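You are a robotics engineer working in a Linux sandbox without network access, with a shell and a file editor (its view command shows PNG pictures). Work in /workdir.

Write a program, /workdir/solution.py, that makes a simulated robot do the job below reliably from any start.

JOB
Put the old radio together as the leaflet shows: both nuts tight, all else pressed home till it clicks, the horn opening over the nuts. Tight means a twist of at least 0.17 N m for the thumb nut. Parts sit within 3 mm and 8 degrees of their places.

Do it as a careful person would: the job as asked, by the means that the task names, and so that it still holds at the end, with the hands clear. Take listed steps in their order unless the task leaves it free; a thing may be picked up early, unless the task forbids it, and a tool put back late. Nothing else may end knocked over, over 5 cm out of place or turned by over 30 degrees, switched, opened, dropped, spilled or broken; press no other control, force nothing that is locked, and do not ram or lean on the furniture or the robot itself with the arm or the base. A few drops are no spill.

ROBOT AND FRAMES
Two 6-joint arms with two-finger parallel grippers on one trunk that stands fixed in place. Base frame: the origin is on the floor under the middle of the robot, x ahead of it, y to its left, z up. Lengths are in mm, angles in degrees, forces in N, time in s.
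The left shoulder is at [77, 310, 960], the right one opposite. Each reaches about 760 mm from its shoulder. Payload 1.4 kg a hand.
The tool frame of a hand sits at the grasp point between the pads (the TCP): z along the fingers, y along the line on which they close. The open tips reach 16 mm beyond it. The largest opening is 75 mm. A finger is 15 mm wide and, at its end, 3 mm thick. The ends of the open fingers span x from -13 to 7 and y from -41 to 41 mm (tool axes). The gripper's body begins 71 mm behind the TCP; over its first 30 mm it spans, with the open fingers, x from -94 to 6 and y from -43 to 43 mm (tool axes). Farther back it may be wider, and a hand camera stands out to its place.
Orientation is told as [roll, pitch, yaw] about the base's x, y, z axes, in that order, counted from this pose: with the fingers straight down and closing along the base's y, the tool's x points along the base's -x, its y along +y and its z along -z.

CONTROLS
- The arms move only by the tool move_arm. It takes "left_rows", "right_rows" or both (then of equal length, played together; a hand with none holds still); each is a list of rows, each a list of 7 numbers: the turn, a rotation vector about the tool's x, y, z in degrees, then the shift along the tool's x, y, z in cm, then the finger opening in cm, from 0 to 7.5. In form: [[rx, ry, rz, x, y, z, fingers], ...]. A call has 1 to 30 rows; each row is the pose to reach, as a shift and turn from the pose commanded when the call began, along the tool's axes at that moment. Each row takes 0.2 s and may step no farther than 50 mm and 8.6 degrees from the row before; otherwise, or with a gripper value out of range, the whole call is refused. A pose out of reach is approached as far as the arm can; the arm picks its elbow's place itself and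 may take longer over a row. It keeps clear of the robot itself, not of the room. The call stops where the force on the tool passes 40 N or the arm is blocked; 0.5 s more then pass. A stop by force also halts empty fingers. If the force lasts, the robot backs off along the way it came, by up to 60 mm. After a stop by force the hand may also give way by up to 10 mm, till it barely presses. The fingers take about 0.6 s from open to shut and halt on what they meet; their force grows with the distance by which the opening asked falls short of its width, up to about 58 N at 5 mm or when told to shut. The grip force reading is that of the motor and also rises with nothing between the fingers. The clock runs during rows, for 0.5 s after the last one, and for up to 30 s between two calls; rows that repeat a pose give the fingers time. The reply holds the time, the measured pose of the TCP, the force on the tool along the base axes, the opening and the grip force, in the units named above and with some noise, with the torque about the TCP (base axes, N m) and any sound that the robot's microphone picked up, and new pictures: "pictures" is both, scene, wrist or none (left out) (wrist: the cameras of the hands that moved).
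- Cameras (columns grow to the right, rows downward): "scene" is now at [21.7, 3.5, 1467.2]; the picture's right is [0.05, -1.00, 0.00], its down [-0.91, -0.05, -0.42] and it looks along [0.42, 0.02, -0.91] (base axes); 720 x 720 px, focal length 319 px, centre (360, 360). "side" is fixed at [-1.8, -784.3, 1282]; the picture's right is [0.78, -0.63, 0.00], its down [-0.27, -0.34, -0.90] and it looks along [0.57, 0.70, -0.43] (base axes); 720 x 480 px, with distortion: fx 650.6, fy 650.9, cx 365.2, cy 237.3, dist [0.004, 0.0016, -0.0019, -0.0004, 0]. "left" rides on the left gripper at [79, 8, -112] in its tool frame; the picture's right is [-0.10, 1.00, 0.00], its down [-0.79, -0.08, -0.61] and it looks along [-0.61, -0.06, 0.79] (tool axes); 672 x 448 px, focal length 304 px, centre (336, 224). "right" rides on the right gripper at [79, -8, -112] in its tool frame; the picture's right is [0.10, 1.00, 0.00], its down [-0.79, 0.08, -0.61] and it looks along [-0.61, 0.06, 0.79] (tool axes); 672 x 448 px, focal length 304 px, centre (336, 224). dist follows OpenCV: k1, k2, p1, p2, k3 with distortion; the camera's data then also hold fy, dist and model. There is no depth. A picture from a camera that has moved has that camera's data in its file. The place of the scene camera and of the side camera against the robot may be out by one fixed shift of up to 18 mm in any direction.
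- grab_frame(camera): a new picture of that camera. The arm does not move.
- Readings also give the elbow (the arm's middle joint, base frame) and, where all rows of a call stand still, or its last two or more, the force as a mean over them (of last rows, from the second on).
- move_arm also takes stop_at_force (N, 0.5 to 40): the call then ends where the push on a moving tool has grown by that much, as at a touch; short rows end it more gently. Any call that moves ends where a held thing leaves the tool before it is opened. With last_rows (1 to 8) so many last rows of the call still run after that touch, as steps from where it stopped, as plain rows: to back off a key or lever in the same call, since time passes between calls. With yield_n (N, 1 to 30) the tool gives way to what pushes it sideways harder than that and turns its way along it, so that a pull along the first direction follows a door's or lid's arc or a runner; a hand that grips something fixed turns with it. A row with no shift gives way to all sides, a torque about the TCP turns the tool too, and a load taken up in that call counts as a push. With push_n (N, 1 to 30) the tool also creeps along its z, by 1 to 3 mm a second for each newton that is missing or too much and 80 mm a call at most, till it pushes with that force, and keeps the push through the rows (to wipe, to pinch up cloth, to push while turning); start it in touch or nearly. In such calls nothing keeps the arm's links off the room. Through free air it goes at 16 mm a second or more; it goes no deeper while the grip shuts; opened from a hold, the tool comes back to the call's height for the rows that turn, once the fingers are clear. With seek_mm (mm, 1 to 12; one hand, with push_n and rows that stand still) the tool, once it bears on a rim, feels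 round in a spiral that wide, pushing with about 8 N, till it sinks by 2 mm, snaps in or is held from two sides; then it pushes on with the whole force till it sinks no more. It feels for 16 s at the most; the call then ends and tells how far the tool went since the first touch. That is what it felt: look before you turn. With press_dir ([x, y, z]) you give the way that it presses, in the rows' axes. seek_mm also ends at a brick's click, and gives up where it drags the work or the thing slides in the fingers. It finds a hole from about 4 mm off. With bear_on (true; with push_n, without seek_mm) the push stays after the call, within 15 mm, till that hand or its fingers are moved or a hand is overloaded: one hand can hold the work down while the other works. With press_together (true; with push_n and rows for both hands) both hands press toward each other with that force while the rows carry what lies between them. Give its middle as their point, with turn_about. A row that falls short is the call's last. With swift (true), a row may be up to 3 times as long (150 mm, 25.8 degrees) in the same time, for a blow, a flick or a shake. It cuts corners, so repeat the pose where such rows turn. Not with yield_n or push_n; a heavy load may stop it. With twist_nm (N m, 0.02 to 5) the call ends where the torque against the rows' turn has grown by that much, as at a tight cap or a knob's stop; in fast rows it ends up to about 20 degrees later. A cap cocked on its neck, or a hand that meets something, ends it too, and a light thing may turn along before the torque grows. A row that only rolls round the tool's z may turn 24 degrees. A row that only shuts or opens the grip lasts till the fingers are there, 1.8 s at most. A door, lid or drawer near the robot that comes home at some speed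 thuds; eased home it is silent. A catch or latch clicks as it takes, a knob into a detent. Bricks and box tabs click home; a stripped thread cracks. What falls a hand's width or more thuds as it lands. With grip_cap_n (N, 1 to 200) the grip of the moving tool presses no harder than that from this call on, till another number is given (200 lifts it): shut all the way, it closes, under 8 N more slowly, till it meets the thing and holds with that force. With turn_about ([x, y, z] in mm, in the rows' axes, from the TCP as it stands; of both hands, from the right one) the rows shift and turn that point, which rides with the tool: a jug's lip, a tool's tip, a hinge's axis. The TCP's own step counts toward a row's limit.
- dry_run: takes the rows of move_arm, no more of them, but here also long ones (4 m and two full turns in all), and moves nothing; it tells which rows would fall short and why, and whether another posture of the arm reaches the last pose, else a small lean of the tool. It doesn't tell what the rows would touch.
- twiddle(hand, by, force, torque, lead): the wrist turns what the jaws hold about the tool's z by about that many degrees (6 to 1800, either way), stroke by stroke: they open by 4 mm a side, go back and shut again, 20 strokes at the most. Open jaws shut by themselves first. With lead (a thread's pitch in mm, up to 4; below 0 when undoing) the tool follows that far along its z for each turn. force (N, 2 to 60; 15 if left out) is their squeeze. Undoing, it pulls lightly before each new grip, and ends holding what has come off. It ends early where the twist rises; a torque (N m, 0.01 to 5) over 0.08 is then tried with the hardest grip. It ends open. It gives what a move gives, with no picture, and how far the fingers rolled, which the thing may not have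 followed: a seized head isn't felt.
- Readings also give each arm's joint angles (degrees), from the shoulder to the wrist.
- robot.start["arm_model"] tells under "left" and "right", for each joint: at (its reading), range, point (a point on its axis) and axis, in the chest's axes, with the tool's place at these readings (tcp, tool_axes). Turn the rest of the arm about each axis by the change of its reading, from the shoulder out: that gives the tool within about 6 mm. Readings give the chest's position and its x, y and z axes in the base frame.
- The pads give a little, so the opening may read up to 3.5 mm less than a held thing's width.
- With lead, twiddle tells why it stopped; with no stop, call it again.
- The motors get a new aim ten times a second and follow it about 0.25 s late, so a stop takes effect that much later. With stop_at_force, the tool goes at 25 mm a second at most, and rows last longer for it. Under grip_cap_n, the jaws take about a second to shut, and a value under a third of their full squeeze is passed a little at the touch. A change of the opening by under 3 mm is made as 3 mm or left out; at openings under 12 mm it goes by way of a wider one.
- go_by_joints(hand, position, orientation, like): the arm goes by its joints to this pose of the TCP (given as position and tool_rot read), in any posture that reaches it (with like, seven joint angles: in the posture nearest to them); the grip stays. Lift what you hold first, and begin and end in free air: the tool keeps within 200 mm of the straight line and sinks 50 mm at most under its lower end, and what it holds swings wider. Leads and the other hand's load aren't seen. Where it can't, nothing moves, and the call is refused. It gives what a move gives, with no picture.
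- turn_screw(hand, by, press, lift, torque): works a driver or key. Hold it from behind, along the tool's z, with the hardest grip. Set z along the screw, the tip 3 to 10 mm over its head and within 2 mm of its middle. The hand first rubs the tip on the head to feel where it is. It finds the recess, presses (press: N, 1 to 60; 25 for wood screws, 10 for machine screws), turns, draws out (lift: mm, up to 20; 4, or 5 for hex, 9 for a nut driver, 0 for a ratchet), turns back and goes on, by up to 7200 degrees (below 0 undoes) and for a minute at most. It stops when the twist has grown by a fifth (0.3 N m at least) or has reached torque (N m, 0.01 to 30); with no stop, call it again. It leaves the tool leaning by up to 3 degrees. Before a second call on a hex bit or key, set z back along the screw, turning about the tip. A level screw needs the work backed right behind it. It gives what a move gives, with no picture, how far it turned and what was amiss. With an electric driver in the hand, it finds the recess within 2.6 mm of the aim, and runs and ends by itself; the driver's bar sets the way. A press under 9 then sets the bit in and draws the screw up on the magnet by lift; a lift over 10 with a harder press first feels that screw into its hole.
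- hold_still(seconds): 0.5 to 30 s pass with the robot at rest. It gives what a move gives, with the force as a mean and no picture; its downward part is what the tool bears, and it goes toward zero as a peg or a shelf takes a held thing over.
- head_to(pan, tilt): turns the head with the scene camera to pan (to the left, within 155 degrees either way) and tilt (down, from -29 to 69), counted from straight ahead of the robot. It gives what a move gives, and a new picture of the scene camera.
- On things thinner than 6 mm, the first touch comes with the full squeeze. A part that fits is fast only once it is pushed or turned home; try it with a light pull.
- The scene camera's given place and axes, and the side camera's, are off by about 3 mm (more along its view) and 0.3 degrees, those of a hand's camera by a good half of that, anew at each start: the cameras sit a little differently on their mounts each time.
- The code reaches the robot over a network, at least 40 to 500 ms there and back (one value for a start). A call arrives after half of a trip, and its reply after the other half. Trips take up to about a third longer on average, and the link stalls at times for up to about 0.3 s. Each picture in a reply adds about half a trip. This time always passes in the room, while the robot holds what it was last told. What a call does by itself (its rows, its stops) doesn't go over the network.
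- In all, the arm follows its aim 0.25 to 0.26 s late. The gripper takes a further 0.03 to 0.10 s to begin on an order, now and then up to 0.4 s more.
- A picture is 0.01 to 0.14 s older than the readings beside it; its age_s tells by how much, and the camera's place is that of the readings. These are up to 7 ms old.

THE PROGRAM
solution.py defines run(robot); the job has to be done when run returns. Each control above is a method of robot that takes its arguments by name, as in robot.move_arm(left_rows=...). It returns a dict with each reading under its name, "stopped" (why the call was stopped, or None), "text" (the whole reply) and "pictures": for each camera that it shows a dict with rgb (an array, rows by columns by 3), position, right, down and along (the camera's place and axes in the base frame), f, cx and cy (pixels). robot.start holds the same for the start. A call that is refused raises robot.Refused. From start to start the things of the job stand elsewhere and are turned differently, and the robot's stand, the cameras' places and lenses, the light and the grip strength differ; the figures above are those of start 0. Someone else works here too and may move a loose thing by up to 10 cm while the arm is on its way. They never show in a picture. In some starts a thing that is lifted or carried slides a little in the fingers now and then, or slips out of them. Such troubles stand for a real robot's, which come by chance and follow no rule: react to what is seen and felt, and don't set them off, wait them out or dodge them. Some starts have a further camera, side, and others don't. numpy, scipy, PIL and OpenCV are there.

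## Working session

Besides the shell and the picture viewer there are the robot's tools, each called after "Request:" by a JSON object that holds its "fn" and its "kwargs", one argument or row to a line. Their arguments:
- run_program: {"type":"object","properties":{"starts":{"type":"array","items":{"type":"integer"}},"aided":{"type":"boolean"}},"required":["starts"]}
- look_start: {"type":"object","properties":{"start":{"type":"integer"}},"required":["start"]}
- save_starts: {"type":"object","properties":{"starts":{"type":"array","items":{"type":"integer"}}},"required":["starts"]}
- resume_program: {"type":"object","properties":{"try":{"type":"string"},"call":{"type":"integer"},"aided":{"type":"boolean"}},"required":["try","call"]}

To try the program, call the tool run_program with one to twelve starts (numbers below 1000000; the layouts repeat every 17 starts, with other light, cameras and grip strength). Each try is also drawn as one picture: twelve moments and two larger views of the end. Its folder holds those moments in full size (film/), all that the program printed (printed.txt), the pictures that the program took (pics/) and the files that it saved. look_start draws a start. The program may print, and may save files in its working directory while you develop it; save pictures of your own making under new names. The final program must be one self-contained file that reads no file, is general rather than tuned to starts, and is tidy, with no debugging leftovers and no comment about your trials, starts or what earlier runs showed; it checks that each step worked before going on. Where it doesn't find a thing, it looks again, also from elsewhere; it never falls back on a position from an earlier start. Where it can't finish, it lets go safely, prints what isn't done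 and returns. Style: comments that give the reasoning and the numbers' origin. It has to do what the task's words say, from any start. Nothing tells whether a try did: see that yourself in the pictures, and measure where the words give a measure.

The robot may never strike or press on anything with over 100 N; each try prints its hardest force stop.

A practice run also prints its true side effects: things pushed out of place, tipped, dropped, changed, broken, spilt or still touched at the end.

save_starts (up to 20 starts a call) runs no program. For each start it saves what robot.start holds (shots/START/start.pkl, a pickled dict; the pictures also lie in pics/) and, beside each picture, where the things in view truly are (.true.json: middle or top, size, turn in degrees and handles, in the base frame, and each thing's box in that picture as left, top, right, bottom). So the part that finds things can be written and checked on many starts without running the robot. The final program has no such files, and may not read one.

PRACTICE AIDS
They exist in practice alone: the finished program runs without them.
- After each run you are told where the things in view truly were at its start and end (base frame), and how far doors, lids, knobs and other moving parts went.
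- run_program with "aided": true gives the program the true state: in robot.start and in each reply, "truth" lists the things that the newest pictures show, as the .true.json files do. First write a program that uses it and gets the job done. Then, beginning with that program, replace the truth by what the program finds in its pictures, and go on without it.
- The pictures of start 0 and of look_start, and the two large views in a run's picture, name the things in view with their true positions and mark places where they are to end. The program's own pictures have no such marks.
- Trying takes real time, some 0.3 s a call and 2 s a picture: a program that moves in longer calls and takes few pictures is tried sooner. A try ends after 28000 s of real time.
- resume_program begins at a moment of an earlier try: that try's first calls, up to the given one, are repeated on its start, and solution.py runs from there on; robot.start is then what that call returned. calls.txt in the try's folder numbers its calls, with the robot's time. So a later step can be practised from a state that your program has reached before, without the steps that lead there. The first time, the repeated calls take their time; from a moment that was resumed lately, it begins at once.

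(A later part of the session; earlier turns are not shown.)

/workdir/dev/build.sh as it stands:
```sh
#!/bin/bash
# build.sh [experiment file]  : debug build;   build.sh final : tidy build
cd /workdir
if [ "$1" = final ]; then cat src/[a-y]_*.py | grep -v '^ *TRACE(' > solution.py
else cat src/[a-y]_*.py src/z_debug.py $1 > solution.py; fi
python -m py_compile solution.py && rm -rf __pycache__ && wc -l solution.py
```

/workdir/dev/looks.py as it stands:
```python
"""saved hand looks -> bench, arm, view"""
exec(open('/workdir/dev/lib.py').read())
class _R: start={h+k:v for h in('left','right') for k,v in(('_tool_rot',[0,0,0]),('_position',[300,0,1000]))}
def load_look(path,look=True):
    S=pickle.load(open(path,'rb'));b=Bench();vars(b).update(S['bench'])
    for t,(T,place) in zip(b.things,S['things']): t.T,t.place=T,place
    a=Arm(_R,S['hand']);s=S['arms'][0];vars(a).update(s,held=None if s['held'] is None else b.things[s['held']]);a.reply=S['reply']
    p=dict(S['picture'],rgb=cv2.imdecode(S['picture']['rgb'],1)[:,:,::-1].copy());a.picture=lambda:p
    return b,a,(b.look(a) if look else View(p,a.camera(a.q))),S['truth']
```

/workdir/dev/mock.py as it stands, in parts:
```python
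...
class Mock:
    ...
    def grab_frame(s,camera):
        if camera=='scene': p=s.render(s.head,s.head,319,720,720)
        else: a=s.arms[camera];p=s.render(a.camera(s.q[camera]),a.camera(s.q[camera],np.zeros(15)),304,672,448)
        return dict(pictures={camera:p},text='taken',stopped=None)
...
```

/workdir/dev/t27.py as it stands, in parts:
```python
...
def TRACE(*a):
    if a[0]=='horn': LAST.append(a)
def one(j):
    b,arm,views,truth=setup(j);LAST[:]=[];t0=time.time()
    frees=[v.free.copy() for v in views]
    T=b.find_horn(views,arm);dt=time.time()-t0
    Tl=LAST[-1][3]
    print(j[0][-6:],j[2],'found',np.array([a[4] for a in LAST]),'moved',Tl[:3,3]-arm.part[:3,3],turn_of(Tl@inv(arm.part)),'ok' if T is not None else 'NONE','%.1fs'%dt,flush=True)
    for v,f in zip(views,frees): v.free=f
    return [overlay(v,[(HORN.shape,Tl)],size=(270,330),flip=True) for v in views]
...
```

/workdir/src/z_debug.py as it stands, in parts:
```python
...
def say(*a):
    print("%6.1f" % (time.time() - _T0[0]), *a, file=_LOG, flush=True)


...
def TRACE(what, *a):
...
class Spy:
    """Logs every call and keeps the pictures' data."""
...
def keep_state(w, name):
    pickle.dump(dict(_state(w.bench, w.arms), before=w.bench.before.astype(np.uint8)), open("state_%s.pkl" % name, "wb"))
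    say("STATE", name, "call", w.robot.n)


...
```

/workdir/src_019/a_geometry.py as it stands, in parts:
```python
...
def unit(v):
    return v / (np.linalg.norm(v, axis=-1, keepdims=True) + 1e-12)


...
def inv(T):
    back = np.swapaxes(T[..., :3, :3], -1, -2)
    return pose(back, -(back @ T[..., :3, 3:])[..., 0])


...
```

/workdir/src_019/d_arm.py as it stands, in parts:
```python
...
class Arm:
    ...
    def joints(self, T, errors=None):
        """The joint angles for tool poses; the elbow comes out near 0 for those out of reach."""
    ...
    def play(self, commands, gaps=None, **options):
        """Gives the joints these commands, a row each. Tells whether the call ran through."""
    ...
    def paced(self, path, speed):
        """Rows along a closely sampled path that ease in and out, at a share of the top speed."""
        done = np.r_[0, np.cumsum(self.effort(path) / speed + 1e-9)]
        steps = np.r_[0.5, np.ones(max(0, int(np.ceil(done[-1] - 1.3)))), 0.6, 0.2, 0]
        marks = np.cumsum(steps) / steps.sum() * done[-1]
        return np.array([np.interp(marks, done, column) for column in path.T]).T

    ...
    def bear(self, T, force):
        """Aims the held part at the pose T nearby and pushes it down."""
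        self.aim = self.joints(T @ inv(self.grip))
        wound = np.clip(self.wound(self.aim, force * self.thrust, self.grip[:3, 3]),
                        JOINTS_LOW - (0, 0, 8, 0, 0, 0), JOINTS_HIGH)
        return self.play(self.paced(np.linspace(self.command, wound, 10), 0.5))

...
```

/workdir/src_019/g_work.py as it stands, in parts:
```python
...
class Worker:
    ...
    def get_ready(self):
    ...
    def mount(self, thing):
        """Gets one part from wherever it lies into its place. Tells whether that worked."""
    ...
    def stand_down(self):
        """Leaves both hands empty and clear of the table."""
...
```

```bash
cd /workdir; cat dev/lib.py | head -30; sed -i "s/if a\[0\]=='horn': LAST.append(a)/if a[0]=='horns': LAST.append(a)/; s/np.array(\[a\[4\] for a in LAST\])/np.array([a[4] for a in LAST]).ravel()/" dev/t27.py; time python dev/t27.py runs/019_start35 runs/019_start37 2>&1 | tail -50
```

```text
import sys,glob,pickle,time,os
sys.path.insert(0,'/workdir/dev')
def TRACE(*a): pass
for _f in sorted(glob.glob('/workdir/src/[a-y]_*.py')): exec(compile(open(_f).read(),_f,'exec'))
np.set_printoptions(precision=2,suppress=True,linewidth=170)
def loadlog(d):
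    L=pickle.load(open(d+'/log.pkl','rb'))
    for e in L:
        for c,p in e['pics'].items(): p['path']=d+'/'+p['file']
    return L
def withrgb(p): return dict(p,rgb=cv2.imread(p['path'])[:,:,::-1].copy())
def tile(ims,cols,out='/workdir/v/a.png'):
    H=max(i.shape[0] for i in ims);W=max(i.shape[1] for i in ims)
    ims=[cv2.copyMakeBorder(np.ascontiguousarray(i),0,H-i.shape[0],0,W-i.shape[1],0) for i in ims]
    while len(ims)%cols: ims.append(ims[0]*0)
    cv2.imwrite(out,np.vstack([np.hstack(ims[i:i+cols]) for i in range(0,len(ims),cols)])[:,:,::-1])
def overlay(view,items,pad=12,size=(400,300),flip=False,rgb=None):
    im=np.clip(view.rgb,0,255).astype(np.uint8) if rgb is None else rgb
    im=im.copy();im[view.free==0]=im[view.free==0]*.75+(0,0,30)
    U=[view.project(carry(T,s.edges(carry(inv(T),view.eye))[0]))[0] for s,T in items];uv=np.vstack(U)
    lo=np.clip(uv.min(0)-pad,0,np.array(im.shape[1::-1])-20).astype(int);hi=np.maximum(uv.max(0)+pad,lo+20).astype(int);im=im[lo[1]:hi[1],lo[0]:hi[0]]
    k=min(size[0]/im.shape[1],size[1]/im.shape[0]);im=cv2.resize(im,None,fx=k,fy=k,interpolation=cv2.INTER_CUBIC)
    for a in np.round((uv-lo+.5)*k-.5).astype(int):
        if 0<=a[0]<im.shape[1] and 0<=a[1]<im.shape[0]: im[a[1]:a[1]+1+(k>3),a[0]:a[0]+1+(k>3)]=(0,255,255)
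    return im[::-1,::-1] if flip else im
def scenes():
    for d in sorted(glob.glob('/workdir/runs/00[467]_*')):
        L=loadlog(d)
        if len(L)>3: yield d,withrgb(L[3]['pics']['scene']),L[0]['truth']
KINDS=PARTS+[HOLDER]
tart35 [641, 643] found [0.68 0.51 0.86 0.94] moved [-1.91 -2.42  1.42] [-0.89  0.87  0.58] ok 0.7s
tart35 [645, 647] found [0.76 0.6  0.81 0.85] moved [-4.12 -0.39  0.2 ] [-1.71  1.2   0.75] ok 0.7s
tart35 [649, 651] found [0.65 0.58 0.86 0.74] moved [-4.82 -0.1  -0.53] [-1.18  1.54  0.34] ok 0.6s
tart35 [653, 655] found [0.79 0.59 0.81 0.79] moved [-4.03 -0.02 -0.47] [-1.51  1.47  0.08] ok 0.7s
tart35 [658, 660] found [0.69 0.59 0.93 0.8 ] moved [-19.94  -2.92   5.79] [-1.43  7.87  0.87] ok 0.6s
tart35 [663, 665] found [0.76 0.62 0.78 0.93] moved [-31.65  -1.69  11.5 ] [-2.29 12.02  0.86] ok 0.7s
tart35 [667, 669] found [0.69 0.62 0.95 0.83] moved [-32.79  -1.51   8.97] [-1.72 12.56  1.11] ok 0.7s
tart35 [671, 673] found [0.75 0.63 0.85 0.84] moved [-32.4   -1.79   1.78] [-2.32 12.29  1.04] ok 0.7s
tart35 [676, 678] found [0.65 0.67 0.76 0.81] moved [-30.39  -3.06   3.84] [-2.4  11.12  0.79] ok 0.6s
tart35 [706, 708] found [0.67 0.66 0.91 0.94] moved [10.22  7.1  -1.41] [ 1.12 -4.4   0.83] ok 0.6s
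tart35 [710, 712] found [0.83 0.66 0.89 0.89] moved [10.54  7.83 -1.51] [ 1.04 -4.51  0.03] ok 0.7s
tart35 [715, 717] found [0.66 0.73 0.66 0.81] moved [9.61 5.22 0.64] [ 0.6  -4.23  0.62] ok 0.7s
tart35 [746, 748] found [0.86 0.91 0.9  0.92] moved [2.73 0.53 3.63] [ 0.33 -0.52 -2.33] ok 0.6s
tart35 [750, 752] found [0.83 0.89 0.72 0.83] moved [1.91 1.63 4.22] [ 0.31 -0.65 -2.71] ok 0.7s
tart35 [755, 757] found [0.84 0.86 0.69 0.8 ] moved [ 2.6  -0.4   5.31] [ 0.24 -0.89 -1.92] ok 0.6s
tart35 [780, 782] found [0.8  0.79 0.82 0.91] moved [ 2.99 -1.37  3.58] [-0.68  0.05 -4.98] ok 0.7s
tart35 [784, 786] found [0.8  0.76 0.76 0.73] moved [0.04 1.73 2.48] [-0.35  0.56 -5.24] ok 0.6s
tart35 [788, 790] found [0.85 0.85 0.87 0.87] moved [-1.19  1.57  3.37] [-0.79 -0.62 -4.16] ok 0.6s
tart35 [793, 795] found [0.77 0.79 0.68 0.63] moved [ 0.52 -1.26  4.15] [-0.82 -0.16 -4.94] ok 0.6s
tart37 [813, 815] found [0.77 0.75 0.98 0.91] moved [-4.65 -2.83  1.05] [-1.96  0.76  1.26] ok 0.6s
tart37 [817, 819] found [0.72 0.74 0.79 0.97] moved [-5.05 -3.25 -0.57] [-2.1   0.9   1.51] ok 0.6s
tart37 [822, 824] found [0.78 0.71 0.73 0.82] moved [-2.49 -3.86  1.75] [-1.81  0.37  1.27] ok 0.6s
tart37 [853, 855] found [0.88 0.82 0.91 0.9 ] moved [ 0.86 -2.24  6.61] [-1.09  0.45 -0.98] ok 0.6s
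tart37 [857, 859] found [0.78 0.8  0.56 0.78] moved [ 0.56 -2.47  6.46] [-1.3   0.65 -1.9 ] ok 0.6s
tart37 [862, 864] found [0.8  0.75 0.69 0.4 ] moved [ 1.2  -3.07  7.84] [-1.26  0.36 -0.85] ok 0.6s
tart37 [887, 889] found [0.81 0.62 0.92 0.9 ] moved [-1.57 -1.75  2.18] [-1.15  0.13  0.16] ok 0.6s
tart37 [891, 893] found [0.8  0.61 0.93 0.74] moved [-2.66  1.08  1.78] [0.33 0.19 0.8 ] ok 0.7s
tart37 [895, 897] found [0.78 0.5  0.94 0.89] moved [-2.21  0.03  2.15] [-0.36  0.61 -0.92] ok 0.7s
tart37 [900, 902] found [0.75 0.57 0.89 0.88] moved [-4.17  0.13  4.33] [-0.59  0.57  0.66] ok 0.6s
tart37 [930, 932] found [0.83 0.79 0.94 0.88] moved [ 1.1  -1.73  6.21] [-0.91 -0.22 -2.59] ok 0.6s
tart37 [934, 936] found [0.72 0.64 0.58 0.63] moved [ 1.31 -0.41  6.21] [-1.03 -0.26 -3.95] ok 0.6s
real	0m34.889s
user	1m0.288s
sys	0m1.347s
```

```bash
cd /workdir; cat > dev/x9.py <<'EOF'

PATIENCE = 2
_W = []


def _press(arm, seat, clicks):
    w = _W[0]
    other = w.planner.other(arm)
    ahead = unit((seat[:3, 3] - arm.base) * (1, 1, 0))

    def push(force, lateral):
        arm.aim = arm.joints(seat @ inv(arm.grip))
        wound = arm.wound(arm.aim, force * arm.thrust, arm.grip[:3, 3]) + arm.wound(arm.aim, lateral[0] * ahead + lateral[1] * np.cross(Z, ahead)) - arm.aim
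        ok = arm.play(arm.paced(np.linspace(arm.command, wound, 10), 0.5))
        w.robot.grab_frame(camera=other.name)
        truth = [(t["centre"], t["yaw"], t["tilt"]) for t in w.robot.last.get("truth") or [] if "horn" in t["name"]]
        TRACE("push", arm, seat, force, lateral, truth, np.round(arm.command - arm.q, 2).tolist(), np.round(arm.q - arm.aim, 2).tolist())
        return "snap" in arm.heard or not ok

    steps = [(6, (0, 0)), (11, (0, 0))]
    for force in (16, 21, 26):
        steps += [(force, l) for l in [(0, 0), (1, 0), (2, 0), (3, 0), (4, 0), (5, 0), (2, 1.5), (2, -1.5), (0, 0), (-1.5, 0)]]
    for step in steps:
        if push(*step):
            break
    for force in (3, 0):
        arm.bear(seat, force)
    TRACE("push", arm, seat, 0)
    return "snap" in arm.heard


def run(robot):
    w = Worker(Spy(robot))
    _W.append(w)
    w.press_home = _press
    w.get_ready()
    keep_state(w, "ready")
    for n in (11,):
        thing = w.bench.things[n]
        say("STEP", n, thing.kind.name)
        say("RESULT", n, w.mount(thing))
    w.stand_down()
EOF
dev/build.sh dev/x9.py
```

```text
2649 solution.py
```

Request:
{"fn": "run_program", "kwargs": {
  "starts": [35,37,39,43],
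  "aided": true
}}

```text
start 35: the program ran to its end; ended at 327 s after 164 calls; force stops 0; side effects: none; picture: runs/020_start35/film.png
truly, at the start (base frame, mm): radio cabinet middle [535.0, -40.0, 779.0], turned -90.0 degrees; brass link middle [376.0, -220.0, 749.0], turned 138.0 degrees; thumb nut middle [429.0, -310.0, 748.0], turned 24.0 degrees; thumb nut middle [374.0, -372.0, 748.0], turned -30.0 degrees; radio knob middle [439.0, -378.0, 751.0], turned -9.0 degrees; radio knob middle [534.0, -460.0, 751.0], turned 21.0 degrees; radio valve middle [549.0, 323.0, 756.0], turned -124.0 degrees; radio valve middle [609.0, 372.0, 756.0], turned -42.0 degrees; radio valve middle [545.0, 163.0, 757.0], turned -115.0 degrees; radio valve middle [329.0, 203.0, 757.0], turned -101.0 degrees; tuning coil middle [380.0, 21.0, 748.0], turned -112.0 degrees; tuning coil middle [509.0, 214.0, 758.0], turned -113.0 degrees; speaker horn middle [564.0, -332.0, 841.0], turned -118.0 degrees; coil holder middle [430.0, 240.0, 750.0], turned -80.0 degrees
truly, at the end (base frame, mm): radio cabinet middle [535.0, -40.0, 779.0], turned -90.0 degrees; brass link middle [376.0, -220.0, 749.0], turned 138.0 degrees; thumb nut middle [429.0, -310.0, 748.0], turned 24.0 degrees; thumb nut middle [374.0, -372.0, 748.0], turned -30.0 degrees; radio knob middle [439.0, -378.0, 751.0], turned -9.0 degrees; radio knob middle [534.0, -460.0, 751.0], turned 21.0 degrees; radio valve middle [549.0, 323.0, 756.0], turned -124.0 degrees; radio valve middle [609.0, 372.0, 756.0], turned -42.0 degrees; radio valve middle [545.0, 163.0, 757.0], turned -115.0 degrees; radio valve middle [329.0, 203.0, 757.0], turned -101.0 degrees; tuning coil middle [380.0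, 21.0, 748.0], turned -112.0 degrees; tuning coil middle [509.0, 214.0, 758.0], turned -113.0 degrees; speaker horn middle [702.0, -237.0, 767.0], turned -96.0 degrees
horn: it did not click
horn: the way is out of reach
horn: no hand can take it as it lies

start 37: the program ran to its end; ended at 477 s after 237 calls; force stops 0; side effects: none; picture: runs/020_start37/film.png
truly, at the start (base frame, mm): radio cabinet middle [536.0, -20.0, 779.0], turned -90.0 degrees; brass link middle [448.0, -253.0, 749.0], turned 37.0 degrees; thumb nut middle [381.0, -201.0, 748.0], turned -16.0 degrees; thumb nut middle [452.0, -355.0, 748.0], turned 131.0 degrees; radio knob middle [371.0, -67.0, 751.0], turned -130.0 degrees; radio knob middle [379.0, -287.0, 751.0], turned -81.0 degrees; radio valve middle [570.0, 262.0, 757.0], turned 27.0 degrees; radio valve middle [515.0, 448.0, 757.0], turned 11.0 degrees; radio valve middle [395.0, 144.0, 757.0], turned 96.0 degrees; radio valve middle [316.0, 277.0, 757.0], turned 48.0 degrees; tuning coil middle [492.0, 365.0, 748.0], turned 143.0 degrees; tuning coil middle [489.0, 262.0, 748.0], turned 139.0 degrees; speaker horn middle [555.0, -338.0, 841.0], turned -97.0 degrees; coil holder middle [420.0, 295.0, 750.0], turned -90.0 degrees
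truly, at the end (base frame, mm): radio cabinet middle [536.0, -20.0, 779.0], turned -90.0 degrees; brass link middle [448.0, -253.0, 749.0], turned 37.0 degrees; thumb nut middle [381.0, -201.0, 748.0], turned -16.0 degrees; thumb nut middle [452.0, -355.0, 748.0], turned 131.0 degrees; radio knob middle [371.0, -67.0, 751.0], turned -130.0 degrees; radio knob middle [379.0, -287.0, 751.0], turned -81.0 degrees; radio valve middle [570.0, 262.0, 757.0], turned 27.0 degrees; radio valve middle [515.0, 448.0, 757.0], turned 11.0 degrees; radio valve middle [395.0, 144.0, 757.0], turned 96.0 degrees; radio valve middle [316.0, 277.0, 757.0], turned 48.0 degrees; tuning coil middle [492.0, 365.0, 748.0], turned 143.0 degrees; tuning coil middle [489.0, 262.0, 748.0], turned 139.0 degrees; speaker horn middle [580.0, -142.0, 895.0], turned -91.0 degrees; coil holder middle [420.0, 295.0, 750.0], turned -90.0 degrees
horn: it did not click
horn: it did not click
horn: the fingers met something

start 39: the program ran to its end; ended at 404 s after 268 calls; force stops 0; side effects: none; picture: runs/020_start39/film.png
truly, at the start (base frame, mm): radio cabinet middle [535.0, -90.0, 779.0], turned -90.0 degrees; brass link middle [439.0, -372.0, 749.0], turned 122.0 degrees; thumb nut middle [392.0, -255.0, 748.0], turned 103.0 degrees; thumb nut middle [361.0, -300.0, 748.0], turned 97.0 degrees; radio knob middle [362.0, -489.0, 751.0], turned 42.0 degrees; radio knob middle [463.0, -532.0, 751.0], turned -4.0 degrees; radio valve middle [592.0, 156.0, 757.0], turned 19.0 degrees; radio valve middle [586.0, 292.0, 757.0], turned -124.0 degrees; radio valve middle [376.0, -118.0, 757.0], turned -69.0 degrees; radio valve middle [370.0, 341.0, 757.0],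 turned -2.0 degrees; tuning coil middle [476.0, 341.0, 748.0], turned -175.0 degrees; tuning coil middle [383.0, 23.0, 748.0], turned -158.0 degrees; speaker horn middle [571.0, -371.0, 841.0], turned -104.0 degrees; coil holder middle [420.0, 195.0, 750.0], turned -90.0 degrees
truly, at the end (base frame, mm): radio cabinet middle [535.0, -90.0, 779.0], turned -90.0 degrees; brass link middle [439.0, -372.0, 749.0], turned 122.0 degrees; thumb nut middle [392.0, -255.0, 748.0], turned 103.0 degrees; thumb nut middle [361.0, -300.0, 748.0], turned 97.0 degrees; radio knob middle [362.0, -489.0, 751.0], turned 42.0 degrees; radio knob middle [463.0, -532.0, 751.0], turned -4.0 degrees; radio valve middle [592.0, 156.0, 757.0], turned 19.0 degrees; radio valve middle [586.0, 292.0, 757.0], turned -124.0 degrees; radio valve middle [376.0, -118.0, 757.0], turned -69.0 degrees; radio valve middle [370.0, 341.0, 757.0], turned -2.0 degrees; tuning coil middle [476.0, 341.0, 748.0], turned -175.0 degrees; tuning coil middle [383.0, 23.0, 748.0], turned -158.0 degrees; speaker horn middle [581.0, -212.0, 893.0], turned -91.0 degrees
horn: it did not click
horn: it did not click

start 43: the program ran to its end; ended at 478 s after 271 calls; force stops 0; side effects: none; picture: runs/020_start43/film.png
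truly, at the start (base frame, mm): radio cabinet middle [534.0, -13.0, 779.0], turned -89.0 degrees; brass link middle [438.0, -306.0, 749.0], turned -132.0 degrees; thumb nut middle [400.0, 49.0, 748.0], turned 100.0 degrees; thumb nut middle [365.0, -28.0, 748.0], turned 162.0 degrees; radio knob middle [376.0, -121.0, 751.0], turned -45.0 degrees; radio knob middle [454.0, -408.0, 751.0], turned -45.0 degrees; radio valve middle [517.0, 345.0, 757.0], turned 146.0 degrees; radio valve middle [558.0, 262.0, 757.0], turned -99.0 degrees; radio valve middle [348.0, 286.0, 757.0], turned -107.0 degrees; radio valve middle [338.0, 134.0, 757.0], turned 165.0 degrees; tuning coil middle [448.0, 433.0, 748.0], turned 80.0 degrees; tuning coil middle [611.0, 260.0, 748.0], turned 57.0 degrees; speaker horn middle [585.0, -293.0, 841.0], turned -115.0 degrees; coil holder middle [420.0, 295.0, 750.0], turned -90.0 degrees
truly, at the end (base frame, mm): radio cabinet middle [534.0, -13.0, 779.0], turned -89.0 degrees; brass link middle [438.0, -306.0, 749.0], turned -132.0 degrees; thumb nut middle [400.0, 49.0, 748.0], turned 100.0 degrees; thumb nut middle [365.0, -28.0, 748.0], turned 162.0 degrees; radio knob middle [376.0, -121.0, 751.0], turned -45.0 degrees; radio knob middle [454.0, -408.0, 751.0], turned -45.0 degrees; radio valve middle [517.0, 345.0, 757.0], turned 146.0 degrees; radio valve middle [558.0, 262.0, 757.0], turned -99.0 degrees; radio valve middle [348.0, 286.0, 757.0], turned -107.0 degrees; radio valve middle [338.0, 134.0, 757.0], turned 165.0 degrees; tuning coil middle [448.0, 433.0, 748.0], turned 80.0 degrees; tuning coil middle [611.0, 260.0, 748.0], turned 57.0 degrees; speaker horn middle [582.0, -134.0, 893.0], turned -89.0 degrees; coil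 holder middle [420.0, 295.0, 750.0], turned -90.0 degrees
horn: it did not click
horn: it did not click
```

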